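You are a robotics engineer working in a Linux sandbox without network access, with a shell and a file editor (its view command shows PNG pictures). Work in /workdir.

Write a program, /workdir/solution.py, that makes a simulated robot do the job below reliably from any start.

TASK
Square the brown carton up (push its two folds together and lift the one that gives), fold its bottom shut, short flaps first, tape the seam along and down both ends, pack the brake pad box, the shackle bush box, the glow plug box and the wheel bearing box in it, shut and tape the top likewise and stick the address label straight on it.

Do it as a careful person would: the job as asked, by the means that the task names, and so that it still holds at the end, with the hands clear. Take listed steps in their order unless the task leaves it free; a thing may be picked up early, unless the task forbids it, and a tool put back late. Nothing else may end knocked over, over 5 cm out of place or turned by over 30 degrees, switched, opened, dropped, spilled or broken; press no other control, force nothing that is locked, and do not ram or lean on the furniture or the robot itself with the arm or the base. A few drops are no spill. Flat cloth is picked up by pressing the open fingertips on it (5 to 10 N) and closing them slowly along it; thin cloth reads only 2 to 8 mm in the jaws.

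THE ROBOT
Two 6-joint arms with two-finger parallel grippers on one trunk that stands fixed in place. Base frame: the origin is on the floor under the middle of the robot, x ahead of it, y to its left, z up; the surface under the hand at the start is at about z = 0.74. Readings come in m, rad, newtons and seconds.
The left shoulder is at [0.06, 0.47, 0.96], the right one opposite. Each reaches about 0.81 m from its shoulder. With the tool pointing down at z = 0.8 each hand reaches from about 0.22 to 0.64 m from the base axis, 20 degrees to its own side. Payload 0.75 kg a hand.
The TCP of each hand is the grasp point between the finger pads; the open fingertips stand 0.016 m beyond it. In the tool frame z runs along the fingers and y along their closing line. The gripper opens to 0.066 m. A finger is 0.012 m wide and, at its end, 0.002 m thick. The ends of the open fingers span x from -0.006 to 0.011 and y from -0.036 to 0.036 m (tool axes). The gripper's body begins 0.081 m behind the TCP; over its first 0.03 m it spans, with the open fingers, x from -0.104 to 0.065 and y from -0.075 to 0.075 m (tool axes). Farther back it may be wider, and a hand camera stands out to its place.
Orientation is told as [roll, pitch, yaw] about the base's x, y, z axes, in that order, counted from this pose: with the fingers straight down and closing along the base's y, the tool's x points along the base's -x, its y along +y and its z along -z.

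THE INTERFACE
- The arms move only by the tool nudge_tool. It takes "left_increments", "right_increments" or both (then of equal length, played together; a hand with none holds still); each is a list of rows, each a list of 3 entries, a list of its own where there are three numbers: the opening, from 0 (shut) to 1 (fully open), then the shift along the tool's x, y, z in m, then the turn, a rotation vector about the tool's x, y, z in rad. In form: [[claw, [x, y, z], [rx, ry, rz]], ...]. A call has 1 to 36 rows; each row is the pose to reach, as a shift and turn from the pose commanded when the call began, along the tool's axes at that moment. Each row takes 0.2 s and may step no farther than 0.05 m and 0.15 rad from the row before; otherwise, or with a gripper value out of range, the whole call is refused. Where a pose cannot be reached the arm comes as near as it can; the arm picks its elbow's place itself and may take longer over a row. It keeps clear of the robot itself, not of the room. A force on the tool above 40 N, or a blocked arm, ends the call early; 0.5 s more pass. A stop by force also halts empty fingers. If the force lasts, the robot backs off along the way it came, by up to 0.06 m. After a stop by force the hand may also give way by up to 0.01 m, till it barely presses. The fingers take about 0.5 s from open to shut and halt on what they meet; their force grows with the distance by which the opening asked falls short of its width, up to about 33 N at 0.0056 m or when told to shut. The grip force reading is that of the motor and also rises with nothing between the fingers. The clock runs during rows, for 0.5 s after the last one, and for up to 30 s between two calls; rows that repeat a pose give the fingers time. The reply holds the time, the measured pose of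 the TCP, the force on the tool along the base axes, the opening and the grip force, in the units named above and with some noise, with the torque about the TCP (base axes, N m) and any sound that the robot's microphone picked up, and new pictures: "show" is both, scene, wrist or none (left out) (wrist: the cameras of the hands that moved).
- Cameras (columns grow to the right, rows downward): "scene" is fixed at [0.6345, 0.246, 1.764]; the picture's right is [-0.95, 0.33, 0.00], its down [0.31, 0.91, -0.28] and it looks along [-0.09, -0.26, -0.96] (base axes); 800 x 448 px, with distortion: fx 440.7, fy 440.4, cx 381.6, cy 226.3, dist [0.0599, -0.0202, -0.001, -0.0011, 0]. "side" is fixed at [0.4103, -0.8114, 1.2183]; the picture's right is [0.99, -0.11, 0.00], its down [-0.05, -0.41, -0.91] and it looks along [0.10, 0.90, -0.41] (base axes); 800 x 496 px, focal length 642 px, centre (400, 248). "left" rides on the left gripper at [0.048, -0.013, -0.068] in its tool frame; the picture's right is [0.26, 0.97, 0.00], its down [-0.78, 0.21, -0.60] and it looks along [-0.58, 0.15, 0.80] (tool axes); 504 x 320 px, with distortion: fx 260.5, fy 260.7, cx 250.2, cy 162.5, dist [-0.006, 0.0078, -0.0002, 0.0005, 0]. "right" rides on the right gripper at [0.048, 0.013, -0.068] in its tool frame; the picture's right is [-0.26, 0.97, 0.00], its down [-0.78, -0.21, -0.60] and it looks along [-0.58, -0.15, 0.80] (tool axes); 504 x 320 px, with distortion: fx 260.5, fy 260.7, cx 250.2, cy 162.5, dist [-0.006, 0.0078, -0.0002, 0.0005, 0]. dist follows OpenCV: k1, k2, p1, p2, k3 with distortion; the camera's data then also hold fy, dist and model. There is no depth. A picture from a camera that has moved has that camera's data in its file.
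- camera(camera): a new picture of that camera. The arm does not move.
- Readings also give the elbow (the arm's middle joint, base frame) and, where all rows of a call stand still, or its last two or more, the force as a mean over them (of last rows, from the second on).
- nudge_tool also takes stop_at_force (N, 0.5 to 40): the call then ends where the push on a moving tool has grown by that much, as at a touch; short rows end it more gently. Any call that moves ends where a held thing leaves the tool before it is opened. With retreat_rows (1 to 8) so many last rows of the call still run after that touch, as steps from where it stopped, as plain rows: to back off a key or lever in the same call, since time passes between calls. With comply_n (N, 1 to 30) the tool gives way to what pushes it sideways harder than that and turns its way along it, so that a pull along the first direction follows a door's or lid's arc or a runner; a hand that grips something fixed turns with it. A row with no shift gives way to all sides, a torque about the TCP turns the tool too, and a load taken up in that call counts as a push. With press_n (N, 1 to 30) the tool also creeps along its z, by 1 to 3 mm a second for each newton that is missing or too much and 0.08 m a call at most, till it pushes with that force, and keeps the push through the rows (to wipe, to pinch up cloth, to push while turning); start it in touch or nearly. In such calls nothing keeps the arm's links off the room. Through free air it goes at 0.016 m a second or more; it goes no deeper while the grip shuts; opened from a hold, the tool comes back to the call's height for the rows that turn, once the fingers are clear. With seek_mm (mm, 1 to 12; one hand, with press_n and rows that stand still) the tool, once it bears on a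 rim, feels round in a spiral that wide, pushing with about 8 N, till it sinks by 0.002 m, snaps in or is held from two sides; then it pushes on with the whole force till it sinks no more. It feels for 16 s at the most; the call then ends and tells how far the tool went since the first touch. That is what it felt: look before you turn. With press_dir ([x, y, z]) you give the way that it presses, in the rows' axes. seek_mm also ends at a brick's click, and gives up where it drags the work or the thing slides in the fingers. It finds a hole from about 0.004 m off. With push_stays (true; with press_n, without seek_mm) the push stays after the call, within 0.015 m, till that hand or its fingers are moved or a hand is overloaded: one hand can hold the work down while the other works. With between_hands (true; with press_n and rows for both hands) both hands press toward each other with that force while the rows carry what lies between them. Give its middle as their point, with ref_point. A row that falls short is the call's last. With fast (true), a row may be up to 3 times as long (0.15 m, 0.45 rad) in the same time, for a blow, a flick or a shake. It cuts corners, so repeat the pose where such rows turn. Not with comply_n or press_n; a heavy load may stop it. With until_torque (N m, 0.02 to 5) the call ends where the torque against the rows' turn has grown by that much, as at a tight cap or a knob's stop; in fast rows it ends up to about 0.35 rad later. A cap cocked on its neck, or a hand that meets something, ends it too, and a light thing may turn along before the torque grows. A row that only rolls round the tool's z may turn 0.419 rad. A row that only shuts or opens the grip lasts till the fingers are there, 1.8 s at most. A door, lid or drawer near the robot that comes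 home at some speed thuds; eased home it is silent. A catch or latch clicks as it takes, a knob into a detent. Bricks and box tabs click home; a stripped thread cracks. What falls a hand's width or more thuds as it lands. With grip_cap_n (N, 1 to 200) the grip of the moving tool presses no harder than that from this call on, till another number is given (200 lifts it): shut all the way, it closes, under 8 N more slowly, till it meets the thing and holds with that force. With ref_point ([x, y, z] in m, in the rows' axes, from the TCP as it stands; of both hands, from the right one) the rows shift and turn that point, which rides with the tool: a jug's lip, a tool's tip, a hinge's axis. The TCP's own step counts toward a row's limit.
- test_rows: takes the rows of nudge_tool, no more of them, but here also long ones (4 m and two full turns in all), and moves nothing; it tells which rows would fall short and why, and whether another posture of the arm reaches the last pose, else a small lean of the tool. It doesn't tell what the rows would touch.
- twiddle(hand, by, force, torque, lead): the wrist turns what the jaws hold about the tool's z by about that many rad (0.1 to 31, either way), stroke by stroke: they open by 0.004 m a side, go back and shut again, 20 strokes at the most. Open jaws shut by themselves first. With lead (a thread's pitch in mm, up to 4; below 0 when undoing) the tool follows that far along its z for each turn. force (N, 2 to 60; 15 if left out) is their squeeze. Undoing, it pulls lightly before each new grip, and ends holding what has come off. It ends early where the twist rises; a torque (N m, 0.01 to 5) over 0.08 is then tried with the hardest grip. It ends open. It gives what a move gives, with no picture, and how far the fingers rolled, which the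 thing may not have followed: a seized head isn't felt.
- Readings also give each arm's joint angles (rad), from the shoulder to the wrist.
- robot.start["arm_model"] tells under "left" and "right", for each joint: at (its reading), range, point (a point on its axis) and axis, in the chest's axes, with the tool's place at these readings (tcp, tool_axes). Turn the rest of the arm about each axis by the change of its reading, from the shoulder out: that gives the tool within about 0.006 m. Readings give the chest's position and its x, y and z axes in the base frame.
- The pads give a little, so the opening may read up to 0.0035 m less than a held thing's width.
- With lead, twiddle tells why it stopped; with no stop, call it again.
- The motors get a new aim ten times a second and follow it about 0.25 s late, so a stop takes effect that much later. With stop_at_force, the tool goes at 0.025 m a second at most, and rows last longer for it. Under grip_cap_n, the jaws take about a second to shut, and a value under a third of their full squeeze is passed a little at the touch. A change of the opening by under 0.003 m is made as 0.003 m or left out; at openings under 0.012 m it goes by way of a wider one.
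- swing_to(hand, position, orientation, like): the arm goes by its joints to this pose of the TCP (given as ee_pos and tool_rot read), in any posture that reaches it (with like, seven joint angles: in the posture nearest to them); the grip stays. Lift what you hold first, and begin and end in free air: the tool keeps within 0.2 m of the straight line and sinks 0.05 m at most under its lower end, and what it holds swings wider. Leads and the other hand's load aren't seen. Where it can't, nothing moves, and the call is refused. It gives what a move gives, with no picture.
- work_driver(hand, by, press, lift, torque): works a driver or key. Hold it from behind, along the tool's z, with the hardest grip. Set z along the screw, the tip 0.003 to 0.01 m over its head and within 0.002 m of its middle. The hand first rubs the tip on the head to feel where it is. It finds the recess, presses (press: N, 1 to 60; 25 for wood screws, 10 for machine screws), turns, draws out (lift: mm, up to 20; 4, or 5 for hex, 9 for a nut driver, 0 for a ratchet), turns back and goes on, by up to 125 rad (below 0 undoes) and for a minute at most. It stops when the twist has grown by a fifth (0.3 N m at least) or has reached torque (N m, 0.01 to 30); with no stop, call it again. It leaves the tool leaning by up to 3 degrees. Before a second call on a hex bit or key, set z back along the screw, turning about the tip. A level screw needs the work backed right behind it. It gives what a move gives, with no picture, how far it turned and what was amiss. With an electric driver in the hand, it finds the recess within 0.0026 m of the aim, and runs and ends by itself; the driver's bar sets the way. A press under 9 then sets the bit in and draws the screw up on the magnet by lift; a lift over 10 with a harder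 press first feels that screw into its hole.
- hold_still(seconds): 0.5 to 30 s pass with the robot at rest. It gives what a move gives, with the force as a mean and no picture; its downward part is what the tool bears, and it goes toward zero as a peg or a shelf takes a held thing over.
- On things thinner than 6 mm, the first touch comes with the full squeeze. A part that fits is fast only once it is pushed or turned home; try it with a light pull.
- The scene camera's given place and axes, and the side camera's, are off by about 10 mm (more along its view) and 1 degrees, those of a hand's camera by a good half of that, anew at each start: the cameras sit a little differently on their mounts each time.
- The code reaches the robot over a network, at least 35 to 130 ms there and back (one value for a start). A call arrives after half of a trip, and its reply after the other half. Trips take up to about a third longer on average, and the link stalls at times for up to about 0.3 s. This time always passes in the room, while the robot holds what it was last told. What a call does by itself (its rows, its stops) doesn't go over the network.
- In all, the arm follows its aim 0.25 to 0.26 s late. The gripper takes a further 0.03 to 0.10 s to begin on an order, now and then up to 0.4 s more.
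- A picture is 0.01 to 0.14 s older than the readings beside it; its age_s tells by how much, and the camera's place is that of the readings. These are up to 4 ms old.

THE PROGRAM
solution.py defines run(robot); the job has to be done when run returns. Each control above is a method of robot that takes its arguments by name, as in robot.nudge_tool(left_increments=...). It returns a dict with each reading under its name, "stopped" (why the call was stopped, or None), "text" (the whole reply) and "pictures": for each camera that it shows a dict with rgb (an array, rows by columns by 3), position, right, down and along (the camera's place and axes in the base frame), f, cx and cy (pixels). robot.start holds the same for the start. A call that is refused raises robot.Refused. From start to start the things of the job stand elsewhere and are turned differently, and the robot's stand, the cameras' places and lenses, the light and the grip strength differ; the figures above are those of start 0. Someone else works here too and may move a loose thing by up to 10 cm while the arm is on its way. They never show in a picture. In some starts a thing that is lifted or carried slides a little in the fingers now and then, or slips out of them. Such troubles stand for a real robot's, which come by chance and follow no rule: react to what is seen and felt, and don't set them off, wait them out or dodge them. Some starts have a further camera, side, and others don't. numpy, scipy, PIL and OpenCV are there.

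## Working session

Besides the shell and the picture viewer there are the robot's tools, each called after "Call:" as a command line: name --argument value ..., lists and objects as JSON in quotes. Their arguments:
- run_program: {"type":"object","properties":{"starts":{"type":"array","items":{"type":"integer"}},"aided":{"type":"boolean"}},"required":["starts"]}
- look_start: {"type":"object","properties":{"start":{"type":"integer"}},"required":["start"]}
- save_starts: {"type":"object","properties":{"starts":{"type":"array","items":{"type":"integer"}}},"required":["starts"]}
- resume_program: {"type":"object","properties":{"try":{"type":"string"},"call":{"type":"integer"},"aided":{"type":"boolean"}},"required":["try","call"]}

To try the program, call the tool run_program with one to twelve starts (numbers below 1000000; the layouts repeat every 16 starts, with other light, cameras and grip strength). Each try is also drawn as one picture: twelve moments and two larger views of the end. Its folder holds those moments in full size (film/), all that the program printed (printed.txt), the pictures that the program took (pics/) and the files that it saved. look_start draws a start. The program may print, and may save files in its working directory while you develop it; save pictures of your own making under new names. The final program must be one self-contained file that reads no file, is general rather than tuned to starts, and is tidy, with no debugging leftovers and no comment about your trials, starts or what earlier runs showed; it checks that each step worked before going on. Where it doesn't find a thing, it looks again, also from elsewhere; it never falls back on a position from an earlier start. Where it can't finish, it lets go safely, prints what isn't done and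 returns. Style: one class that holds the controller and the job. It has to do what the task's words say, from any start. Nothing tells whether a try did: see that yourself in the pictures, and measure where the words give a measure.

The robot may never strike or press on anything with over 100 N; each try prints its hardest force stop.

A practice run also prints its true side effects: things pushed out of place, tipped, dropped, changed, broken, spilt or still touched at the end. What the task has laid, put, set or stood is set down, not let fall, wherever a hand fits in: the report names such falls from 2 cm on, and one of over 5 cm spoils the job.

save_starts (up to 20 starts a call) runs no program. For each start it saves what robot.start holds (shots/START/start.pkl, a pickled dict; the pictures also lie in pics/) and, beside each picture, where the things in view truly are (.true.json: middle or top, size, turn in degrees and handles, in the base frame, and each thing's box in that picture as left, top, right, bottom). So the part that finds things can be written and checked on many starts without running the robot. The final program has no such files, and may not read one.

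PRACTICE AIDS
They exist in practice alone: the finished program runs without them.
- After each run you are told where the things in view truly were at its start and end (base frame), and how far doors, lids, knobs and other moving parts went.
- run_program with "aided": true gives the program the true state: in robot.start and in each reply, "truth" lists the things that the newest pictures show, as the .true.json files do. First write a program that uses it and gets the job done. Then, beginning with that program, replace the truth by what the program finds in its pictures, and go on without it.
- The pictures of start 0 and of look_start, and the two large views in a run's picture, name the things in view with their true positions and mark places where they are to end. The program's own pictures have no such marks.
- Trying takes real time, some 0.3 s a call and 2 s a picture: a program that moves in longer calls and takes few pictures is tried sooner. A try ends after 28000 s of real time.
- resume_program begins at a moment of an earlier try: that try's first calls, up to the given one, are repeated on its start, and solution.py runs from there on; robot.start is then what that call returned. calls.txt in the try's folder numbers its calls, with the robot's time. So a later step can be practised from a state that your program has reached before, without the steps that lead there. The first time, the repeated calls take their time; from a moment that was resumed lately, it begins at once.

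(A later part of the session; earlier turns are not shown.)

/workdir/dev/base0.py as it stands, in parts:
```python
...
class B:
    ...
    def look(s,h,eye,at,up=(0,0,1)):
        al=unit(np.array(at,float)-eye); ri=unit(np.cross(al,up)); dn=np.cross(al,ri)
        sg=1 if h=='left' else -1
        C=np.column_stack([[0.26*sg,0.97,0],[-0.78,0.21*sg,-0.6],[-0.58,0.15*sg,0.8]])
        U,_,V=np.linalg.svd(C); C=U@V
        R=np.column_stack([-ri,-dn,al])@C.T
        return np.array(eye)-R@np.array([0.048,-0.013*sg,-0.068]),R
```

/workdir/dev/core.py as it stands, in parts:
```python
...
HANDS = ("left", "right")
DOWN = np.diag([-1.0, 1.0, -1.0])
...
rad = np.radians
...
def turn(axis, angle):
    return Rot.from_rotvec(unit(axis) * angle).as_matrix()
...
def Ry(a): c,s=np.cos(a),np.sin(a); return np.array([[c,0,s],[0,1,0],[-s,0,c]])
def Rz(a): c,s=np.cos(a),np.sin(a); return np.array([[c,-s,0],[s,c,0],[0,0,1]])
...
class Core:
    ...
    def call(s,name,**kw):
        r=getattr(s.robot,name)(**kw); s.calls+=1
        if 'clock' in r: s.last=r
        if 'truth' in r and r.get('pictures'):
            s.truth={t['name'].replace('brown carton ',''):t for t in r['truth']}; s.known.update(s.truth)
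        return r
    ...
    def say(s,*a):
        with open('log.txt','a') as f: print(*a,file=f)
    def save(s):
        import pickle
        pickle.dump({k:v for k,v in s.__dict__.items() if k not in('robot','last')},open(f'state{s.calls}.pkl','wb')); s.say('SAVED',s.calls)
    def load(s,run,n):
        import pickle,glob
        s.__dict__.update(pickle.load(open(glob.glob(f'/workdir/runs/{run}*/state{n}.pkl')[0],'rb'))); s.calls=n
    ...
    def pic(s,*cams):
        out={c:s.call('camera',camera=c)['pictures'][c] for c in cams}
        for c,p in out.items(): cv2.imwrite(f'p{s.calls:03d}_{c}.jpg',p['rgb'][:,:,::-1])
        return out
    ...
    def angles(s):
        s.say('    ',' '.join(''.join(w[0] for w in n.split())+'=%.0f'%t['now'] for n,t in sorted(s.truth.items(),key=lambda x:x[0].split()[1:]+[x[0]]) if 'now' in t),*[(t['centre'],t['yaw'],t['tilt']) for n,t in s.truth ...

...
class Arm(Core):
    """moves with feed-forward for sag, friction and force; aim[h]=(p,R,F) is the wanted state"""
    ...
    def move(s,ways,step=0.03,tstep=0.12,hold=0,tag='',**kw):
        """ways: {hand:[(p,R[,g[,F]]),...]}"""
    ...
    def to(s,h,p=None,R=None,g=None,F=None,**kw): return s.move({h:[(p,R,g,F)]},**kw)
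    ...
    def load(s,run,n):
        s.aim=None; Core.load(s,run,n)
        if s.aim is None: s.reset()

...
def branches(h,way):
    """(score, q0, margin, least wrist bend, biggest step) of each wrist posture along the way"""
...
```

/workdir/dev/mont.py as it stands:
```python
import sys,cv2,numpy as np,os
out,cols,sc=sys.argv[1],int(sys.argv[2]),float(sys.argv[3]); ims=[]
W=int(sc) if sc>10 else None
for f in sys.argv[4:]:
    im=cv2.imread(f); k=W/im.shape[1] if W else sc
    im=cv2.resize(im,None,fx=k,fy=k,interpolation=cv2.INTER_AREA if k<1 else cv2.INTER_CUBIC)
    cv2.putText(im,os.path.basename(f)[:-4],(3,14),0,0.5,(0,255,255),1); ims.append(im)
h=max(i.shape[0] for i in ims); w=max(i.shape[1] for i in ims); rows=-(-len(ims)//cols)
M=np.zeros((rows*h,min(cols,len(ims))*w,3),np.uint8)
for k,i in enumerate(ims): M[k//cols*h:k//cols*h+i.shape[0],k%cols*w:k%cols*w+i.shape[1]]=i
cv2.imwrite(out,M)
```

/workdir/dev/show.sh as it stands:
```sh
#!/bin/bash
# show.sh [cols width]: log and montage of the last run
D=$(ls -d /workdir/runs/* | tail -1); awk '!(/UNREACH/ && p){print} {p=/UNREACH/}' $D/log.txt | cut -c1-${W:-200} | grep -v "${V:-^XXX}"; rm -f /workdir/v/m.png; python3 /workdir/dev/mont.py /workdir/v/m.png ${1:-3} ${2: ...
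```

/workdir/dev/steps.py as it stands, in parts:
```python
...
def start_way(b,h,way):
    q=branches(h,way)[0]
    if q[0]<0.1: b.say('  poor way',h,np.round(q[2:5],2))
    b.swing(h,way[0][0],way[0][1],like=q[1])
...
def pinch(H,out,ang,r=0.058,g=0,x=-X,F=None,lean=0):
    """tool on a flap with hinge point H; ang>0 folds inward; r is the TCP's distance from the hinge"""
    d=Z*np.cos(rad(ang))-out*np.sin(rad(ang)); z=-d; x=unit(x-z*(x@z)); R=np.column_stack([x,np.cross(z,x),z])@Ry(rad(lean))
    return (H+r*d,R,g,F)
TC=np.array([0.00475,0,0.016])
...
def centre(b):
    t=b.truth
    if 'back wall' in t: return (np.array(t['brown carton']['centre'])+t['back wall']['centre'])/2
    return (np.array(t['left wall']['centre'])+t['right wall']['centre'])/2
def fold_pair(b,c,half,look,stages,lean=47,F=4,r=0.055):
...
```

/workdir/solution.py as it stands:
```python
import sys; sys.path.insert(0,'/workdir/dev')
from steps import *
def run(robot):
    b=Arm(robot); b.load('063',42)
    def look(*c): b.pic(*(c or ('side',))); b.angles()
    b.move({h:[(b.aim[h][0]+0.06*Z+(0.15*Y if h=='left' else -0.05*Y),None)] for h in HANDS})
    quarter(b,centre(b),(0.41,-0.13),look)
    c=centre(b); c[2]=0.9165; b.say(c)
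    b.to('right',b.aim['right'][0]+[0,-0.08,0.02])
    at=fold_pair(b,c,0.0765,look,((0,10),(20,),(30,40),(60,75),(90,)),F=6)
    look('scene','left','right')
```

View /workdir/start0/pics/000_scene.png

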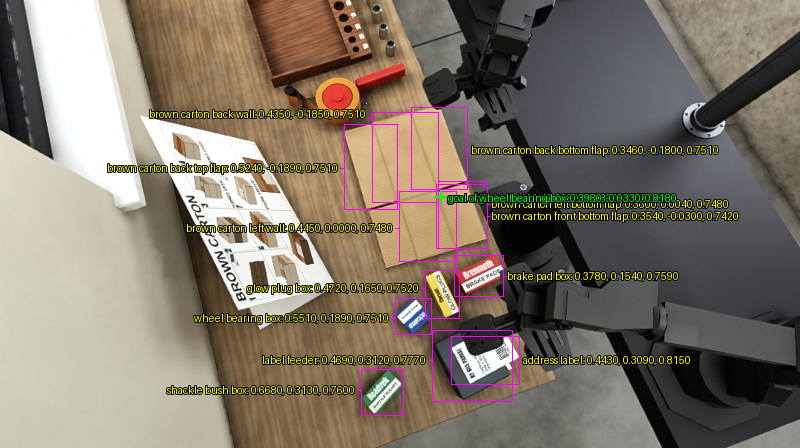

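View /workdir/start0/pics/000_side.png

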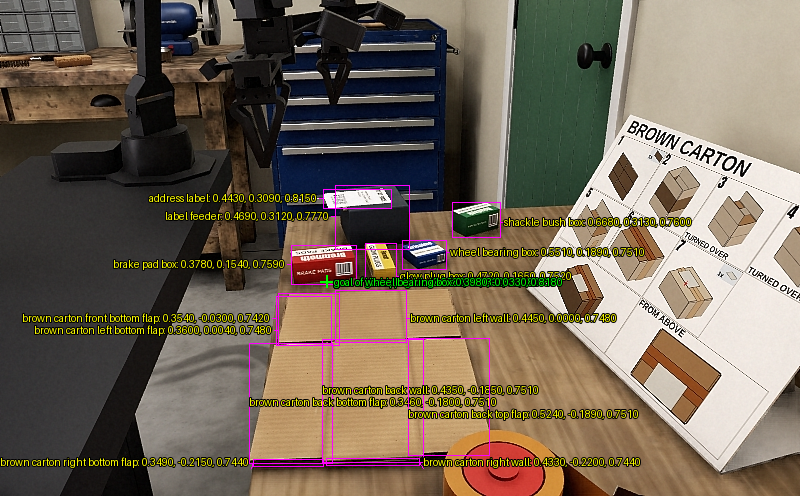

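```bash
cd /workdir; python3 -c "
import json
t=json.load(open('shots/12/pics/000_scene.true.json')) if False else None
import glob
print(glob.glob('shots/12/pics/*'))
f=glob.glob('shots/12/pics/*scene*.true.json')[0]
d=json.load(open(f))
print(type(d))
for x in (d if isinstance(d,list) else d.get('things',d)): print(x)
"; cat runs/022*/solution.py; cat runs/021*/solution.py
```

```text
['shots/12/pics/000_scene.png', 'shots/12/pics/000_left.json', 'shots/12/pics/000_left.png', 'shots/12/pics/000_side.true.json', 'shots/12/pics/000_scene.json', 'shots/12/pics/000_scene.true.json', 'shots/12/pics/000_right.true.json', 'shots/12/pics/000_right.png', 'shots/12/pics/000_left.true.json', 'shots/12/pics/000_side.json', 'shots/12/pics/000_right.json', 'shots/12/pics/000_side.png']
<class 'dict'>
{'name': 'brown carton', 'centre': [0.455, -0.025, 0.742], 'size': [0.22, 0.101, 0.004], 'yaw': -90.0, 'tilt': 0, 'foot_top_z': [0.74, 0.743]}
{'name': 'brake pad box', 'centre': [0.33, 0.177, 0.759], 'size': [0.1, 0.052, 0.038], 'yaw': -94.0, 'tilt': 0, 'foot_top_z': [0.74, 0.778], 'box': [365, 122, 419, 167]}
{'name': 'brown carton inside', 'top': [0.41, -0.025, 0.818], 'size': [0.208, 0.138], 'yaw': -90.0}
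{'name': 'shackle bush box', 'centre': [0.678, 0.224, 0.76], 'size': [0.08, 0.044, 0.04], 'yaw': 68.0, 'tilt': 0, 'foot_top_z': [0.74, 0.78], 'box': [472, 266, 520, 294]}
{'name': 'glow plug box', 'centre': [0.415, 0.177, 0.752], 'size': [0.1, 0.036, 0.024], 'yaw': -91.0, 'tilt': 0, 'foot_top_z': [0.74, 0.764], 'box': [386, 161, 436, 199]}
{'name': 'wheel bearing box', 'centre': [0.542, 0.268, 0.751], 'size': [0.056, 0.056, 0.022], 'yaw': 94.0, 'tilt': 0, 'foot_top_z': [0.74, 0.762], 'box': [459, 193, 499, 232]}
{'name': 'address label', 'centre': [0.39, 0.317, 0.815], 'size': [0.076, 0.114, 0.0], 'yaw': -90.0, 'tilt': 0, 'foot_top_z': [0.814, 0.816], 'box': [438, 98, 500, 160]}
{'name': 'brown carton front bottom flap', 'centre': [0.366, -0.025, 0.742], 'handles': [[0.336, 0.011, 0.742]], 'moves': 'turns', 'axis': [0.0, 1.0, 0.0], 'pivot': [0.404, -0.025, 0.742], 'now': 0.0, 'shut_open': [90.0, 0.0], 'box': [287, 166, 352, 227]}
{'name': 'brown carton left bottom flap', 'centre': [0.37, 0.01, 0.748], 'handles': [[0.34, -0.014, 0.749]], 'moves': 'turns', 'axis': [0.0, -1.0, 0.03], 'pivot': [0.408, 0.01, 0.748], 'now': 0.0, 'shut_open': [90.0, 0.0], 'box': [291, 167, 369, 228]}
{'name': 'brown carton back bottom flap', 'centre': [0.366, -0.175, 0.751], 'handles': [[0.336, -0.211, 0.751]], 'moves': 'turns', 'axis': [0.0, -1.0, 0.0], 'pivot': [0.404, -0.175, 0.751], 'now': 0.0, 'shut_open': [90.0, 0.0], 'box': [189, 196, 302, 275]}
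{'name': 'brown carton left wall', 'centre': [0.455, 0.01, 0.748], 'moves': 'turns', 'axis': [-1.0, 0.0, 0.0], 'pivot': [0.455, -0.065, 0.749], 'now': 2.0, 'shut_open': [90.0, 0.0], 'box': [305, 197, 391, 269]}
{'name': 'brown carton back wall', 'centre': [0.455, -0.175, 0.751], 'moves': 'turns', 'axis': [-1.0, 0.0, 0.0], 'pivot': [0.455, -0.285, 0.749], 'now': 178.0, 'shut_open': [90.0, 0.0], 'box': [201, 226, 326, 323]}
{'name': 'brown carton right bottom flap', 'centre': [0.37, -0.21, 0.744], 'handles': [[0.34, -0.186, 0.744]], 'moves': 'turns', 'axis': [0.0, 1.0, -0.03], 'pivot': [0.408, -0.21, 0.744], 'now': -0.0, 'shut_open': [90.0, 0.0]}
{'name': 'brown carton right wall', 'centre': [0.455, -0.21, 0.744], 'moves': 'turns', 'axis': [-1.0, 0.0, 0.0], 'pivot': [0.455, -0.135, 0.743], 'now': 2.0, 'shut_open': [90.0, 0.0]}
{'name': 'brown carton left top flap', 'centre': [0.54, 0.01, 0.748], 'handles': [[0.57, 0.01, 0.748]], 'moves': 'turns', 'axis': [0.0, 1.0, -0.03], 'pivot': [0.502, 0.01, 0.748], 'now': 0.0, 'shut_open': [90.0, 0.0], 'box': [326, 237, 407, 302]}
{'name': 'brown carton front top flap', 'centre': [0.544, -0.025, 0.742], 'handles': [[0.574, -0.025, 0.742]], 'moves': 'turns', 'axis': [0.0, -1.0, 0.0], 'pivot': [0.506, -0.025, 0.742], 'now': 0.0, 'shut_open': [90.0, 0.0], 'box': [312, 270, 408, 321]}
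import sys; sys.path.insert(0,'/workdir/dev')
from core import *
def run(robot):
    b=Core(robot); b.load('021',28)
    def look(*c): b.pic(*c); b.tell('gun','tape')
    G=b.G; ro=b.ro; b.e=rad(9)
    def P(p,lean,t=-X):
        l=rad(lean); a=-Z*np.cos(l)-t*np.sin(l); bl=-t*np.cos(l)+Z*np.sin(l)
        R=Rx(b.e)@np.column_stack([a,bl,np.cross(a,bl)])@G.T
        return (np.array(p)-R@ro,R)
    for lean,y in ((30,-0.2),(60,-0.2),(0,-0.2)):
        b.follow({'right':[P([0.53,y,0.79],lean)]},hold=1,step=0.02); look('side')
        b.e+=rad(90-b.truth['red tape gun']['tilt'])*(1 if b.truth['red tape gun']['yaw']<3 else -1)
        b.follow({'right':[P([0.53,y,0.748],lean)]},hold=2,step=0.005)
        b.follow({'right':[P([0.45,y,0.748],lean)]},hold=2,step=0.005); look('side','left')
        b.follow({'right':[P([0.44,y,0.79],lean)]},hold=2,step=0.005); look('side'); b.save()
import sys; sys.path.insert(0,'/workdir/dev')
from core import *
def run(robot):
    b=Core(robot); b.load('020',10)
    def look(*c): b.pic(*c); b.tell('gun','tape')
    b.by('right',0.12*Z,step=0.01,hold=1); look('side')
    d=rad(b.truth['red tape gun']['tilt'])
    gx=-X*np.cos(d)+Z*np.sin(d); G=np.column_stack([gx,Y,np.cross(gx,Y)]); ro=G@[0.192,-0.033,0.013]
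    def P(p,lean,t=-X):
        l=rad(lean); a=-Z*np.cos(l)-t*np.sin(l); bl=-t*np.cos(l)+Z*np.sin(l)
        R=np.column_stack([a,bl,np.cross(a,bl)])@G.T
        return (np.array(p)-R@ro,R)
    b.G=G; b.ro=ro
    RL=tool_axes([0.2,-0.6,-0.75],[1,0.3,0])
    b.follow({'right':[P([0.5,-0.2,0.82],30)],'left':[([0.42,-0.02,0.85],RL,1)]},hold=1,step=0.02,tstep=0.08); look('side','left')
    b.follow({'right':[P([0.54,-0.2,0.775],30)],'left':[([0.44,-0.04,0.757],RL,1)]},hold=1,step=0.02); b.save()
    b.follow({'right':[P([0.54,-0.2,0.755],30)]},hold=2,step=0.005); look('side','left')
    b.follow({'right':[P([0.48,-0.2,0.755],30)]},hold=2,step=0.005); look('side','left')
    b.follow({'right':[P([0.40,-0.2,0.755],30)]},hold=2,step=0.005); look('side','left'); b.save()
    b.follow({'right':[P([0.39,-0.2,0.79],0)]},hold=2,step=0.005); look('side','left'); b.save()
```

```bash
cd /workdir; cat >> dev/steps.py <<'E'
def quarter(b,c,goal,look):
    h='right'
    def at(k,dz=0,g=0):
        A=Rz(rad(90*k)); cc=np.array([*(c[:2]+(np.array(goal)-c[:2])*k),0.916+dz])
        return pinch(cc-A@X*0.077,-A@X,0,g=g,x=A@Y)
    W=[at(0,0.05,0.7),at(0,0,0.7),at(0),at(0,0.008),at(0.33,0.008),at(0.66,0.008),at(1,0.008),at(1,-0.002)]
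    b.say([np.round(x[2:5],2) for x in branches(h,W)])
    b.to(h,g=0.7); start_way(b,h,W); b.move({h:W[1:2]}); b.move({h:W[2:3]},hold=3); b.move({h:W[3:]},step=0.02,tstep=0.08,hold=1)
    b.to(h,g=0.5,hold=2); b.to(h,b.aim[h][0]+0.045*Z); look(); b.save()
E
python3 - <<'E'
import sys; sys.path.insert(0,'/workdir/dev')
from steps import *
c=np.array([0.402,-0.0945,0]); goal=(0.41,-0.13)
for sx in (1,-1):
    def at(k,dz=0,g=0):
        A=Rz(rad(90*k)); cc=np.array([*(c[:2]+(np.array(goal)-c[:2])*k),0.916+dz])
        return pinch(cc-A@X*0.077,-A@X,0,g=g,x=sx*A@Y)
    W=[at(0,0.05,0.7),at(0,0,0.7),at(0),at(0,0.008),at(0.33,0.008),at(0.66,0.008),at(1,0.008),at(1,-0.002)]
    print(sx,[(np.round(x[1],2),np.round(x[2:5],2)) for x in branches('right',W)])
E
```

```text
1 [(array([0.96, 0.35, 1.21, 0.  , 1.58, 2.53]), array([0.53, 1.37, 0.09])), (array([ 0.96,  0.35,  1.21, -3.14, -1.58, -0.61]), array([-0.09,  1.37,  0.09]))]
-1 [(array([ 0.96,  0.35,  1.21,  0.  ,  1.58, -0.61]), array([0.56, 1.37, 0.09])), (array([ 0.96,  0.35,  1.21, -3.14, -1.58,  2.53]), array([-0.09,  1.37,  0.09]))]
```

Call:
resume_program --try "063" --call 42 --aided true

```text
refused: try: one of 053_start12, 054_start12, 055_start12, 056_start12, 057_start12, 058_start12, 059_start12, 060_start12, 061_start12, 062_start12, 063_start12, 064_start12
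```

```bash
cd /workdir; bash dev/show.sh 4 400
```

```text
43 t73  l:[0.401,0.173,1.048] e[-1,0,0] F[5,-2,1] o0.000 r:[0.403,-0.262,1.047] e[1,0,-1] F[1,0,-3] o0.000
44 t75  r:[0.404,-0.263,1.048] e[3,-1,0] F[2,0,-2] o0.046[ WARN:0@0.009] global loadsave.cpp:275 findDecoder imread_('/workdir/runs/064_start12/p[0-9]*.jpg'): can't open/read file: check file path/integrity
Traceback (most recent call last):
  File "/workdir/dev/mont.py", line 5, in <module>
    im=cv2.imread(f); k=W/im.shape[1] if W else sc
                          ^^^^^^^^
AttributeError: 'NoneType' object has no attribute 'shape'
```

View /workdir/v/m.png

```text
The path /workdir/v/m.png does not exist. Please provide a valid path.
```

Call:
resume_program --try "063_start12" --call 42 --aided true

```text
start 12: the program ran to its end; ended at 101 s after 26 calls; force stops 0; side effects: carton back bottom is still touched; carton front bottom is still touched; picture: runs/065_start12/film.png
truly, at the start (base frame, m): brown carton middle [0.455, -0.025, 0.742], turned -90.0 degrees; brake pad box middle [0.33, 0.177, 0.759], turned -94.0 degrees; brown carton inside top [0.41, -0.025, 0.818], turned -90.0 degrees; shackle bush box middle [0.678, 0.224, 0.76], turned 68.0 degrees; glow plug box middle [0.415, 0.177, 0.752], turned -91.0 degrees; wheel bearing box middle [0.542, 0.268, 0.751], turned 94.0 degrees; address label middle [0.39, 0.317, 0.815], turned -90.0 degrees; brown carton front bottom flap middle [0.366, -0.025, 0.742], turned to 0.0 degrees (shut 90.0, open 0.0); brown carton left bottom flap middle [0.37, 0.01, 0.748], turned to 0.0 degrees (shut 90.0, open 0.0); brown carton back bottom flap middle [0.366, -0.175, 0.751], turned to 0.0 degrees (shut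 90.0, open 0.0); brown carton left wall middle [0.455, 0.01, 0.748], turned to 2.0 degrees (shut 90.0, open 0.0); brown carton back wall middle [0.455, -0.175, 0.751], turned to 178.0 degrees (shut 90.0, open 0.0); brown carton right bottom flap middle [0.37, -0.21, 0.744], turned to -0.0 degrees (shut 90.0, open 0.0); brown carton right wall middle [0.455, -0.21, 0.744], turned to 2.0 degrees (shut 90.0, open 0.0); brown carton left top flap middle [0.54, 0.01, 0.748], turned to 0.0 degrees (shut 90.0, open 0.0); brown carton front top flap middle [0.544, -0.025, 0.742], turned to 0.0 degrees (shut 90.0, open 0.0)
truly, at the end (base frame, m): brown carton middle [0.408, -0.208, 0.867], turned -1.0 degrees; brake pad box middle [0.33, 0.177, 0.759], turned -94.0 degrees; brown carton inside top [0.41, -0.131, 0.911], turned -1.0 degrees; shackle bush box middle [0.678, 0.224, 0.76], turned 68.0 degrees; glow plug box middle [0.415, 0.177, 0.752], turned -91.0 degrees; wheel bearing box middle [0.542, 0.268, 0.751], turned 94.0 degrees; address label middle [0.39, 0.317, 0.815], turned -90.0 degrees; brown carton front bottom flap middle [0.408, -0.206, 0.955], turned to 2.1 degrees (shut 90.0, open 0.0); brown carton back bottom flap middle [0.416, -0.055, 0.955], turned to 1.6 degrees (shut 90.0, open 0.0); brown carton back wall middle [0.416, -0.054, 0.866], turned to 91.7 degrees (shut 90.0, open 0.0); brown carton right bottom flap middle [0.495, -0.132, 0.938], turned to 50.4 degrees (shut 90.0, open 0.0); brown carton right wall middle [0.524, -0.133, 0.867], turned to 88.3 degrees (shut 90.0, open 0.0); brown carton back top flap middle [0.416, -0.054, 0.778], turned to -0.2 degrees (shut 90.0, open 0.0); brown carton left bottom flap middle [0.331, -0.13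, 0.936], turned to 54.2 degrees (shut 90.0, open 0.0); brown carton front top flap middle [0.408, -0.207, 0.778], turned to 1.3 degrees (shut 90.0, open 0.0); brown carton right top flap middle [0.524, -0.134, 0.782], turned to -0.0 degrees (shut 90.0, open 0.0)
truly, parts that move: brown carton front bottom flap turns from 90 (shut) to 0 (open) degrees: 0 at the start, -2.1 to 4.3 on the way, 2.1 at the end; brown carton left bottom flap turns from 90 (shut) to 0 (open) degrees: 0 at the start, 0 to 54.2 on the way, 54.2 at the end; brown carton back bottom flap turns from 90 (shut) to 0 (open) degrees: 0 at the start, -1.3 to 4 on the way, 1.6 at the end; brown carton left wall turns from 90 (shut) to 0 (open) degrees: 2 at the start, 2 to 89.8 on the way, 89.8 at the end; brown carton back wall turns from 90 (shut) to 0 (open) degrees: 178 at the start, 90.2 to 178 on the way, 91.7 at the end; brown carton right bottom flap turns from 90 (shut) to 0 (open) degrees: -0 at the start, -0 to 50.4 on the way, 50.4 at the end; brown carton right wall turns from 90 (shut) to 0 (open) degrees: 2 at the start, 2 to 89.8 on the way, 88.3 at the end; brown carton left top flap turns from 90 (shut) to 0 (open) degrees: 0 at the start, 0 to 0 on the way, -0 at the end
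```

```bash
cd /workdir; bash dev/show.sh 4 400
```

```text
43 t73  l:[0.401,0.173,1.048] e[-1,0,0] F[5,-2,1] o0.000 r:[0.403,-0.262,1.047] e[1,0,-1] F[1,0,-3] o0.000
[array([0.53, 1.37, 0.09]), array([-0.09,  1.37,  0.09])]
44 t75  r:[0.404,-0.263,1.048] e[3,-1,0] F[2,0,-2] o0.046
45 t76 swing q[0.96,0.34,1.23,-0.0,1.58,2.52] r:[0.323,-0.098,1.024] e[-1,1,0] F[-4,-6,-2] o0.046
46 t78  r:[0.325,-0.097,0.973] e[1,2,-1] F[0,0,3] o0.046
47 t80  r:[0.324,-0.098,0.97] e[0,1,-4] F[1,0,3] o0.002
48 t85  r:[0.413,-0.21,0.972] e[3,-3,0] F[2,0,5] o0.002
49 t87  r:[0.412,-0.211,0.97] e[2,-4,-2] F[0,0,1] o0.033
50 t88  r:[0.412,-0.21,1.018] e[3,-2,1] F[0,-1,-2] o0.033
     bbf=-1 fbf=-2 lbf=54 rbf=50 ftf=1 ltf=-0 bw=94 lw=86 rw=86 ([0.407, -0.203, 0.866], -4.0, 90)
SAVED 51
[ 0.418  -0.127   0.9165]
52 t89  r:[0.41,-0.289,1.039] e[0,-2,2] F[6,3,1] o0.033
53 t90  l:[0.399,0.175,1.047] e[-3,2,-1] F[3,-2,-1] o0.000
54 t91 swing q[0.69,0.39,1.34,0.75,0.98,1.97] l:[0.417,0.028,1.034] e[-1,-1,0] F[-5,5,-2] o0.000
55 t92  r:[0.409,-0.29,1.039] e[-1,-3,2] F[3,2,1] o0.000
56 t94 swing q[0.11,0.04,1.82,0.86,1.29,1.43] r:[0.418,-0.284,1.034] e[0,0,0] F[7,0,0] o0.000
57 t95  l:[0.419,-0.008,0.98] e[1,2,1] F[-4,6,-1] o0.000 r:[0.419,-0.244,0.977] e[1,0,-2] F[0,0,3] o0.000
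SAVED 57
58 t97  l:[0.42,-0.036,0.975] e[2,4,-4] F[-8,17,0] o0.000 r:[0.424,-0.218,0.978] e[6,-4,-1] F[-4,-12,0] o0.000
     bbf=4 fbf=4 lbf=54 rbf=50 btf=0 ftf=1 bw=90 lw=90 rw=90 ([0.425, -0.208, 0.866], 5.0, 90)
60 t98  l:[0.432,-0.037,0.969] e[14,14,-8] F[-8,22,0] o0.000 r:[0.431,-0.218,0.973] e[13,-15,-4] F[-4,-17,1] o0.000
     bbf=4 fbf=4 lbf=54 rbf=50 btf=0 ftf=2 bw=90 lw=90 rw=90 ([0.425, -0.209, 0.866], 4.0, 90)
62 t99  l:[0.453,-0.036,0.952] e[35,33,-15] F[-7,29,0] o0.000 r:[0.442,-0.22,0.959] e[24,-35,-8] F[-4,-24,2] o0.000
     bbf=4 fbf=4 lbf=54 rbf=50 btf=-0 ftf=1 bw=90 lw=90 rw=90 ([0.417, -0.209, 0.866], 1.0, 90)
64 t101  l:[0.468,-0.035,0.923] e[50,53,-20] F[4,-3,-2] o0.000 r:[0.449,-0.222,0.936] e[31,-56,-7] F[0,-1,-3] o0.000 stopped in row 4 (right hand): the arm was blocked (hand on something outside); the
     bbf=2 fbf=2 lbf=54 rbf=50 btf=-0 ftf=1 rtf=-0 bw=92 rw=88 ([0.408, -0.208, 0.867], -1.0, 90)
SAVED 65
     bbf=2 fbf=2 lbf=54 rbf=50 btf=-0 ftf=1 rtf=-0 bw=92 rw=88 ([0.408, -0.208, 0.867], -1.0, 90)
```

View /workdir/v/m.png

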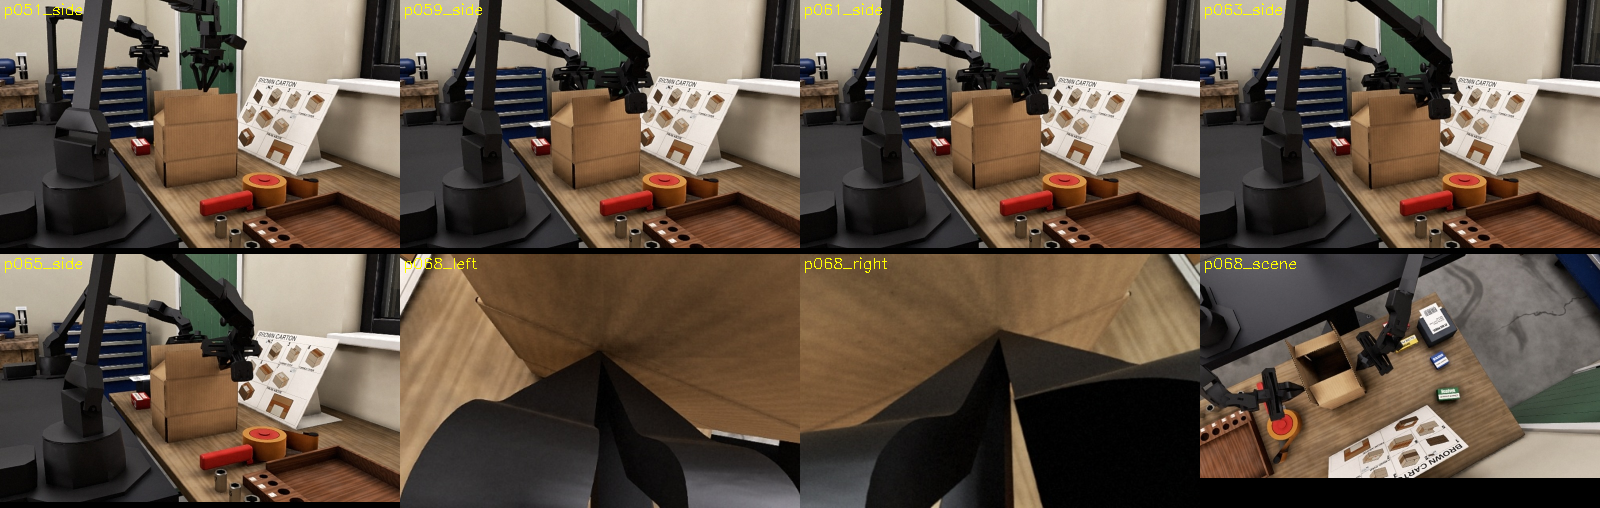

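```bash
cd /workdir; cat > solution.py <<'E'
import sys; sys.path.insert(0,'/workdir/dev')
from steps import *
def run(robot):
    b=Arm(robot); b.load('063',42)
    def look(*c): b.pic(*(c or ('side',))); b.angles()
    b.move({h:[(b.aim[h][0]+0.06*Z+(0.15*Y if h=='left' else -0.05*Y),None)] for h in HANDS})
    c=centre(b); c[2]=0.912; H=c-0.1115*Y; h='right'
    R=Ry(rad(-12))@DOWN
    def at(off,z,g): return (H+off*Y+z*Z+0.0*X-R@TC,R,g)
    W=[at(0.012,0.10,1),at(0.012,0,1),at(0.012,-0.03,1)]
    b.to(h,g=1); start_way(b,h,W); look('side','right')
    b.move({h:[at(0.012,0.0,1)]},step=0.015,hold=1); look()
    b.move({h:[at(0.012,-0.03,1)]},step=0.01,hold=1); look('side','scene')
    for g in (0.7,0.5,0.35,0.2):
        b.move({h:[at(0.033*g-0.003,-0.03,g)]},hold=2); look(); b.say(b.last['right_gripper_force'])
    b.move({h:[at(0.03,-0.03,1),at(0.02,0.08,1)]},hold=2); look()
    b.call('hold_still',seconds=5); look(); b.save()
E
```

```text
(no output)
```

Call:
resume_program --try "065_start12" --call 42 --aided true

```text
start 12: the program ran to its end; ended at 95 s after 22 calls; force stops 0; side effects: none; picture: runs/066_start12/film.png
truly, at the start (base frame, m): brown carton middle [0.455, -0.025, 0.742], turned -90.0 degrees; brake pad box middle [0.33, 0.177, 0.759], turned -94.0 degrees; brown carton inside top [0.41, -0.025, 0.818], turned -90.0 degrees; shackle bush box middle [0.678, 0.224, 0.76], turned 68.0 degrees; glow plug box middle [0.415, 0.177, 0.752], turned -91.0 degrees; wheel bearing box middle [0.542, 0.268, 0.751], turned 94.0 degrees; address label middle [0.39, 0.317, 0.815], turned -90.0 degrees; brown carton front bottom flap middle [0.366, -0.025, 0.742], turned to 0.0 degrees (shut 90.0, open 0.0); brown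 carton left bottom flap middle [0.37, 0.01, 0.748], turned to 0.0 degrees (shut 90.0, open 0.0); brown carton back bottom flap middle [0.366, -0.175, 0.751], turned to 0.0 degrees (shut 90.0, open 0.0); brown carton left wall middle [0.455, 0.01, 0.748], turned to 2.0 degrees (shut 90.0, open 0.0); brown carton back wall middle [0.455, -0.175, 0.751], turned to 178.0 degrees (shut 90.0, open 0.0); brown carton right bottom flap middle [0.37, -0.21, 0.744], turned to -0.0 degrees (shut 90.0, open 0.0); brown carton right wall middle [0.455, -0.21, 0.744], turned to 2.0 degrees (shut 90.0, open 0.0); brown carton left top flap middle [0.54, 0.01, 0.748], turned to 0.0 degrees (shut 90.0, open 0.0); brown carton front top flap middle [0.544, -0.025, 0.742], turned to 0.0 degrees (shut 90.0, open 0.0)
truly, at the end (base frame, m): brown carton middle [0.321, -0.096, 0.866], turned -90.0 degrees; brake pad box middle [0.33, 0.177, 0.759], turned -94.0 degrees; brown carton inside top [0.398, -0.095, 0.911], turned -90.0 degrees; shackle bush box middle [0.678, 0.224, 0.76], turned 68.0 degrees; glow plug box middle [0.415, 0.177, 0.752], turned -91.0 degrees; wheel bearing box middle [0.542, 0.268, 0.751], turned 94.0 degrees; address label middle [0.39, 0.317, 0.815], turned -90.0 degrees; brown carton right bottom flap middle [0.4, -0.173, 0.906], turned to 101.5 degrees (shut 90.0, open 0.0); brown carton back bottom flap middle [0.475, -0.101, 0.955], turned to -1.3 degrees (shut 90.0, open 0.0); brown carton front bottom flap middle [0.32, -0.096, 0.955], turned to -1.4 degrees (shut 90.0, open 0.0); brown carton right wall middle [0.399, -0.21, 0.866], turned to 87.4 degrees (shut 90.0, open 0.0); brown carton left bottom flap middle [0.396, -0.017, 0.936], turned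 to 53.8 degrees (shut 90.0, open 0.0); brown carton back wall middle [0.475, -0.101, 0.866], turned to 92.6 degrees (shut 90.0, open 0.0); brown carton right top flap middle [0.398, -0.21, 0.782], turned to -0.0 degrees (shut 90.0, open 0.0); brown carton left wall middle [0.397, 0.013, 0.866], turned to 87.4 degrees (shut 90.0, open 0.0); brown carton back top flap middle [0.474, -0.101, 0.778], turned to 0.2 degrees (shut 90.0, open 0.0)
truly, parts that move: brown carton front bottom flap turns from 90 (shut) to 0 (open) degrees: 0 at the start, -1.8 to 0 on the way, -1.4 at the end; brown carton left bottom flap turns from 90 (shut) to 0 (open) degrees: 0 at the start, 0 to 54.2 on the way, 53.8 at the end; brown carton back bottom flap turns from 90 (shut) to 0 (open) degrees: 0 at the start, -1.3 to 0 on the way, -1.3 at the end; brown carton left wall turns from 90 (shut) to 0 (open) degrees: 2 at the start, 2 to 87.4 on the way, 87.4 at the end; brown carton back wall turns from 90 (shut) to 0 (open) degrees: 178 at the start, 92.5 to 178 on the way, 92.6 at the end; brown carton right bottom flap turns from 90 (shut) to 0 (open) degrees: -0 at the start, -0 to 158.7 on the way, 101.5 at the end; brown carton right wall turns from 90 (shut) to 0 (open) degrees: 2 at the start, 2 to 87.5 on the way, 87.4 at the end; brown carton left top flap turns from 90 (shut) to 0 (open) degrees: 0 at the start, 0 to 0 on the way, -0 at the end
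```

```bash
cd /workdir; bash dev/show.sh 4 400
```

```text
43 t73  l:[0.401,0.173,1.048] e[-1,0,0] F[5,-2,1] o0.000 r:[0.404,-0.261,1.046] e[2,1,-2] F[1,0,-4] o0.000
44 t75  r:[0.404,-0.263,1.047] e[2,-1,-1] F[0,0,-4] o0.066
45 t77 swing q[0.74,0.16,1.48,-0.14,1.35,0.76] r:[0.402,-0.198,1.028] e[0,0,-1] F[-4,-4,-2] o0.066
     bbf=-1 fbf=-2 lbf=54 rbf=50 btf=-0 rtf=-0 bw=93 lw=87 rw=87 ([0.324, -0.094, 0.866], -91.0, 90)
48 t79  r:[0.403,-0.195,0.93] e[0,3,1] F[1,1,5] o0.066
     bbf=-1 fbf=-2 lbf=54 rbf=90 btf=-0 ftf=1 rtf=-0 bw=92 rw=88 ([0.324, -0.094, 0.866], -91.0, 90)
50 t81  r:[0.403,-0.196,0.9] e[0,2,2] F[2,0,5] o0.066
     bbf=-1 fbf=-2 lbf=54 rbf=122 btf=-0 ftf=1 rtf=-0 bw=92 rw=88 ([0.324, -0.094, 0.866], -91.0, 90)
53 t82  r:[0.402,-0.191,0.899] e[0,-1,0] F[-4,-5,0] o0.047
     bbf=-1 fbf=-1 lbf=54 rbf=125 btf=0 ftf=1 rtf=-0 bw=93 rw=87 ([0.323, -0.097, 0.867], -91.0, 90)
2.8
55 t84  r:[0.402,-0.198,0.901] e[0,-1,2] F[0,0,1] o0.033 stopped in row 3 (right hand): the held thing left the tool; the commanded pose is now the measured one
     bbf=-1 fbf=-1 lbf=54 rbf=134 btf=0 ftf=1 rtf=-0 bw=94 rw=86 ([0.322, -0.097, 0.866], -90.0, 90)
1.0
57 t86  r:[0.403,-0.198,0.904] e[1,3,5] F[4,4,-3] o0.023
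     bbf=-1 fbf=-1 lbf=54 rbf=145 btf=0 ftf=1 rtf=-0 bw=94 rw=86 ([0.322, -0.093, 0.868], -89.0, 90)
4.4
59 t87  r:[0.403,-0.204,0.906] e[1,3,7] F[4,4,0] o0.014
     bbf=-1 fbf=-1 lbf=54 rbf=159 btf=0 ftf=1 rtf=-0 bw=94 rw=86 ([0.321, -0.095, 0.869], -89.0, 90)
4.9
61 t89  r:[0.402,-0.187,1.017] e[0,3,8] F[0,0,-3] o0.066
     bbf=-1 fbf=-1 lbf=54 rbf=102 btf=0 rtf=-0 bw=93 lw=87 rw=87 ([0.321, -0.096, 0.866], -90.0, 90)
     bbf=-1 fbf=-1 lbf=54 rbf=102 btf=0 rtf=-0 bw=93 lw=87 rw=87 ([0.321, -0.096, 0.866], -90.0, 90)
SAVED 64
```

View /workdir/v/m.png

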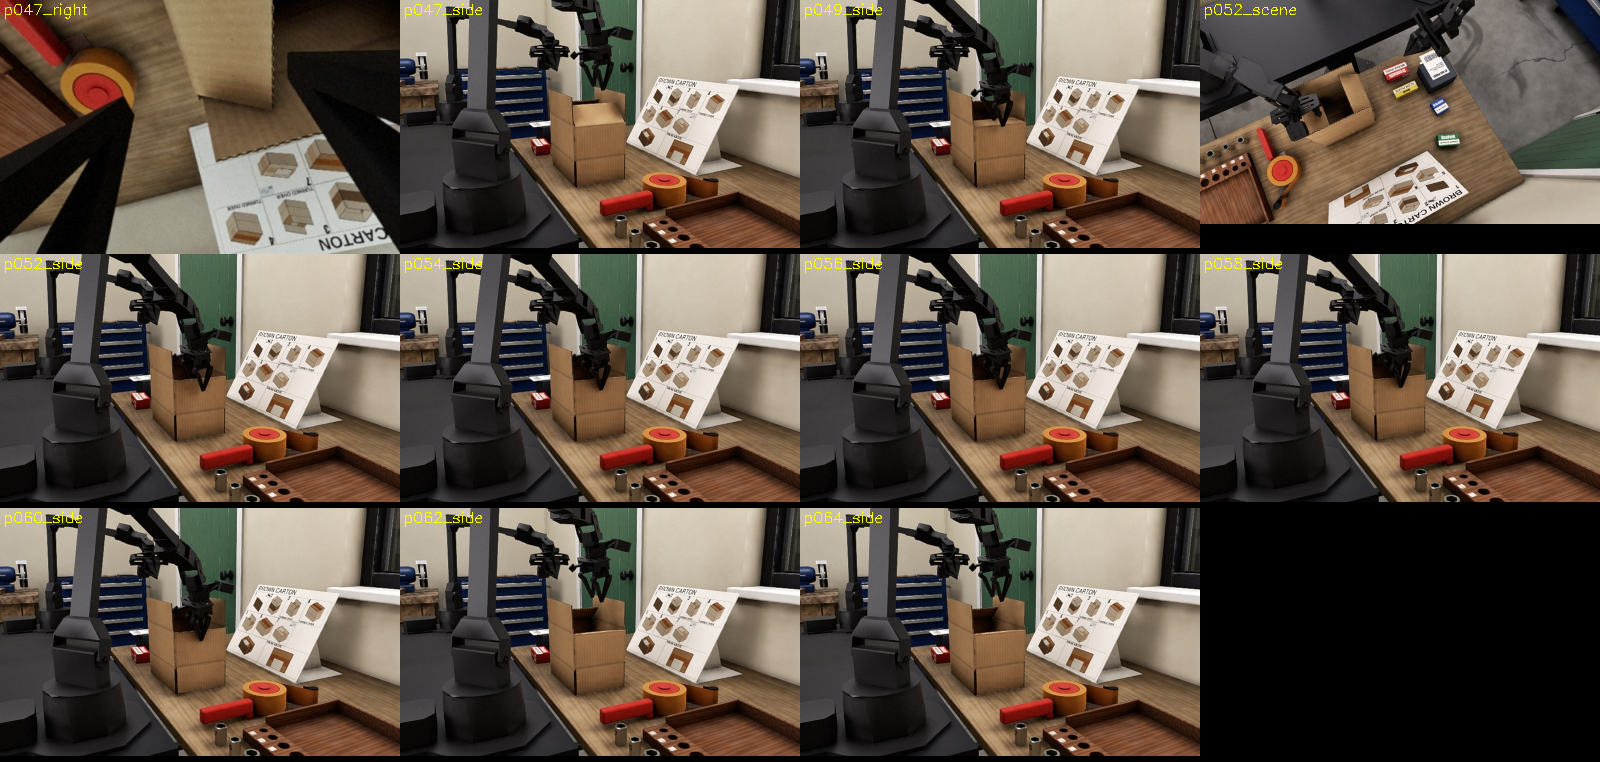

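```bash
cd /workdir; cat >> dev/steps.py <<'E'
def straddle(b,h,H,out,look,lean=15,tilt=-12,depth=0.032):
    def at(off,z,g,l=0):
        R=turn(np.cross(Z,out),rad(l))@Ry(rad(tilt))@DOWN
        return (H-off*out+z*Z-R@TC,R,g)
    W=[at(0.008,0.08,1,lean),at(0.012,0.02,1,lean/2),at(0.012,-depth,1)]
    b.to(h,g=1); start_way(b,h,W); b.move({h:W[1:]},step=0.015)
    b.move({h:[at(0.033*g-0.003,-depth,g) for g in (0.7,0.5,0.33)]},hold=2); look()
    b.move({h:[at(0.025,-depth,0.9),at(0.02,0.02,0.9,lean/2),at(0.01,0.08,0.9,lean)]}); look()
E
cat > solution.py <<'E'
import sys; sys.path.insert(0,'/workdir/dev')
from steps import *
def run(robot):
    b=Arm(robot); b.load('066',64)
    def look(*c): b.pic(*(c or ('side',))); b.angles()
    c=centre(b); c[2]=0.912
    b.to('right',b.aim['right'][0]+[0,-0.06,0.02])
    straddle(b,'left',c+0.1115*Y,Y,look,lean=20)
    b.to('left',b.aim['left'][0]+[0,0.15,0.02]); b.save()
    quarter(b,centre(b),(0.41,-0.13),look)
    c=centre(b); c[2]=0.9165; b.say(c)
    b.to('right',b.aim['right'][0]+[0,-0.08,0.02])
    at=fold_pair(b,c,0.0765,look,((0,20,40),(60,75),(90,)),F=6)
    look('scene','left','right')
E
```

```text
(no output)
```

Call:
resume_program --try "066_start12" --call 64 --aided true

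```text
start 12: the program ran to its end; ended at 135 s after 32 calls; force stops 0; side effects: carton back is still touched; carton front bottom is still touched; picture: runs/067_start12/film.png
truly, at the start (base frame, m): brown carton middle [0.455, -0.025, 0.742], turned -90.0 degrees; brake pad box middle [0.33, 0.177, 0.759], turned -94.0 degrees; brown carton inside top [0.41, -0.025, 0.818], turned -90.0 degrees; shackle bush box middle [0.678, 0.224, 0.76], turned 68.0 degrees; glow plug box middle [0.415, 0.177, 0.752], turned -91.0 degrees; wheel bearing box middle [0.542, 0.268, 0.751], turned 94.0 degrees; address label middle [0.39, 0.317, 0.815], turned -90.0 degrees; brown carton front bottom flap middle [0.366, -0.025, 0.742], turned to 0.0 degrees (shut 90.0, open 0.0); brown carton left bottom flap middle [0.37, 0.01, 0.748], turned to 0.0 degrees (shut 90.0, open 0.0); brown carton back bottom flap middle [0.366, -0.175, 0.751], turned to 0.0 degrees (shut 90.0, open 0.0); brown carton left wall middle [0.455, 0.01, 0.748], turned to 2.0 degrees (shut 90.0, open 0.0); brown carton back wall middle [0.455, -0.175, 0.751], turned to 178.0 degrees (shut 90.0, open 0.0); brown carton right bottom flap middle [0.37, -0.21, 0.744], turned to -0.0 degrees (shut 90.0, open 0.0); brown carton right wall middle [0.455, -0.21, 0.744], turned to 2.0 degrees (shut 90.0, open 0.0); brown carton left top flap middle [0.54, 0.01, 0.748], turned to 0.0 degrees (shut 90.0, open 0.0); brown carton front top flap middle [0.544, -0.025, 0.742], turned to 0.0 degrees (shut 90.0, open 0.0)
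truly, at the end (base frame, m): brown carton middle [0.398, -0.254, 0.866], turned 0.0 degrees; brake pad box middle [0.33, 0.177, 0.759], turned -94.0 degrees; brown carton inside top [0.397, -0.177, 0.911], turned 0.0 degrees; shackle bush box middle [0.678, 0.224, 0.76], turned 68.0 degrees; glow plug box middle [0.415, 0.177, 0.752], turned -91.0 degrees; wheel bearing box middle [0.542, 0.268, 0.751], turned 94.0 degrees; address label middle [0.39, 0.317, 0.815], turned -90.0 degrees; brown carton right bottom flap middle [0.468, -0.178, 0.913], turned to 89.7 degrees (shut 90.0, open 0.0); brown carton front bottom flap middle [0.397, -0.216, 0.921], turned to 84.6 degrees (shut 90.0, open 0.0); brown carton back bottom flap middle [0.39, -0.102, 0.955], turned to 2.7 degrees (shut 90.0, open 0.0); brown carton back wall middle [0.39, -0.1, 0.866], turned to 87.6 degrees (shut 90.0, open 0.0); brown carton right wall middle [0.506, -0.176, 0.866], turned to 92.4 degrees (shut 90.0, open 0.0); brown carton left bottom flap middle [0.32, -0.176, 0.913], turned to 89.5 degrees (shut 90.0, open 0.0); brown carton back top flap middle [0.39, -0.099, 0.778], turned to -1.8 degrees (shut 90.0, open 0.0); brown carton left wall middle [0.282, -0.178, 0.866], turned to 92.4 degrees (shut 90.0, open 0.0); brown carton right top flap middle [0.506, -0.176, 0.781], turned to -0.0 degrees (shut 90.0, open 0.0)
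truly, parts that move: brown carton front bottom flap turns from 90 (shut) to 0 (open) degrees: 0 at the start, -2.2 to 84.6 on the way, 84.6 at the end; brown carton left bottom flap turns from 90 (shut) to 0 (open) degrees: 0 at the start, 0 to 146.1 on the way, 89.5 at the end; brown carton back bottom flap turns from 90 (shut) to 0 (open) degrees: 0 at the start, -1.3 to 17 on the way, 2.7 at the end; brown carton left wall turns from 90 (shut) to 0 (open) degrees: 2 at the start, 2 to 92.5 on the way, 92.4 at the end; brown carton back wall turns from 90 (shut) to 0 (open) degrees: 178 at the start, 87.5 to 178 on the way, 87.6 at the end; brown carton right bottom flap turns from 90 (shut) to 0 (open) degrees: -0 at the start, -0 to 158.7 on the way, 89.7 at the end; brown carton right wall turns from 90 (shut) to 0 (open) degrees: 2 at the start, 2 to 92.5 on the way, 92.4 at the end; brown carton left top flap turns from 90 (shut) to 0 (open) degrees: 0 at the start, 0 to 0 on the way, -0 at the end
```

```bash
cd /workdir; bash dev/show.sh 4 400
```

```text
65 t96  r:[0.404,-0.249,1.035] e[2,1,7] F[6,4,3] o0.066
66 t97  l:[0.399,0.174,1.048] e[-3,1,-1] F[-1,0,1] o0.066
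67 t99 swing q[0.92,0.48,1.11,0.04,1.15,0.95] l:[0.397,0.01,1.006] e[-2,-1,-1] F[-5,6,-2] o0.066
68 t101  l:[0.402,0.002,0.903] e[3,1,6] F[-4,8,3] o0.066
69 t103  l:[0.401,0.004,0.9] e[1,-1,4] F[1,-3,1] o0.023 stopped in row 5 (left hand): the held thing left the tool; the commanded pose is now the measured one
     bbf=-1 fbf=-2 lbf=146 rbf=86 ftf=2 ltf=-0 bw=93 lw=87 rw=87 ([0.319, -0.1, 0.866], -89.0, 90)
71 t105  l:[0.4,0.009,1.02] e[1,0,13] F[6,-8,2] o0.059
     bbf=-1 fbf=-2 lbf=90 rbf=86 ltf=-0 rtf=-0 bw=93 lw=87 rw=87 ([0.319, -0.1, 0.866], -89.0, 90)
73 t107  l:[0.399,0.159,1.037] e[0,0,9] F[5,-4,2] o0.059
SAVED 73
[array([0.52, 1.37, 0.09]), array([-0.09,  1.37,  0.09])]
74 t108  r:[0.402,-0.25,1.035] e[0,0,7] F[-2,-1,-1] o0.047
75 t110 swing q[0.96,0.32,1.26,0.0,1.56,2.52] r:[0.318,-0.102,1.024] e[0,1,0] F[-4,-5,-2] o0.047
76 t111  r:[0.318,-0.101,0.974] e[-1,1,0] F[1,1,2] o0.047
77 t113  r:[0.317,-0.1,0.973] e[-1,2,-1] F[0,0,4] o0.002
78 t118  r:[0.411,-0.208,0.975] e[1,-1,3] F[4,2,8] o0.002
79 t120  r:[0.41,-0.209,0.971] e[0,-2,-1] F[0,0,2] o0.033
80 t121  r:[0.41,-0.208,1.019] e[1,-1,2] F[0,1,-2] o0.033
     bbf=-1 fbf=-1 lbf=80 rbf=86 ftf=1 ltf=-0 bw=93 lw=87 rw=87 ([0.412, -0.202, 0.866], -4.0, 90)
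SAVED 81
[ 0.4205 -0.1255  0.9165]
82 t122  r:[0.411,-0.286,1.037] e[1,1,0] F[5,3,2] o0.033
83 t123  l:[0.398,0.161,1.037] e[-1,3,9] F[2,-1,0] o0.000
84 t125 swing q[0.68,0.39,1.34,0.76,0.98,1.95] l:[0.421,0.031,1.034] e[0,0,0] F[-5,4,-1] o0.000
85 t126  r:[0.41,-0.287,1.037] e[0,0,0] F[5,2,2] o0.000
86 t128 swing q[0.12,0.05,1.81,0.86,1.29,1.43] r:[0.421,-0.282,1.033] e[0,0,-1] F[6,1,0] o0.000
87 t129  l:[0.421,-0.01,0.979] e[0,-1,0] F[-6,5,0] o0.000 r:[0.419,-0.243,0.978] e[-1,-1,-1] F[0,1,2] o0.000
SAVED 87
88 t131  l:[0.447,-0.047,0.966] e[26,20,-2] F[-7,23,5] o0.000 r:[0.434,-0.202,0.968] e[14,-19,0] F[-6,-18,8] o0.000
     bbf=17 fbf=20 lbf=81 rbf=86 btf=0 ftf=2 bw=90 lw=90 rw=90 ([0.416, -0.207, 0.866], -2.0, 90)
90 t133  l:[0.467,-0.046,0.923] e[46,40,-19] F[-1,19,2] o0.000 r:[0.444,-0.193,0.954] e[24,-28,11] F[0,-17,19] o0.000
     bbf=0 fbf=48 lbf=84 rbf=89 btf=-4 ftf=8 bw=88 lw=92 rw=92 ([0.427, -0.22, 0.866], 0.0, 90)
92 t134  l:[0.431,-0.079,0.918] e[11,10,-11] F[-2,8,4] o0.000 r:[0.419,-0.164,0.924] e[-2,-2,-6] F[1,-1,5] o0.000
     bbf=3 fbf=85 lbf=90 rbf=90 btf=-2 rtf=-0 bw=88 lw=92 rw=92 ([0.398, -0.254, 0.866], 0.0, 90)
SAVED 93
     bbf=3 fbf=85 lbf=90 rbf=90 btf=-2 rtf=-0 bw=88 lw=92 rw=92 ([0.398, -0.254, 0.866], 0.0, 90)
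```

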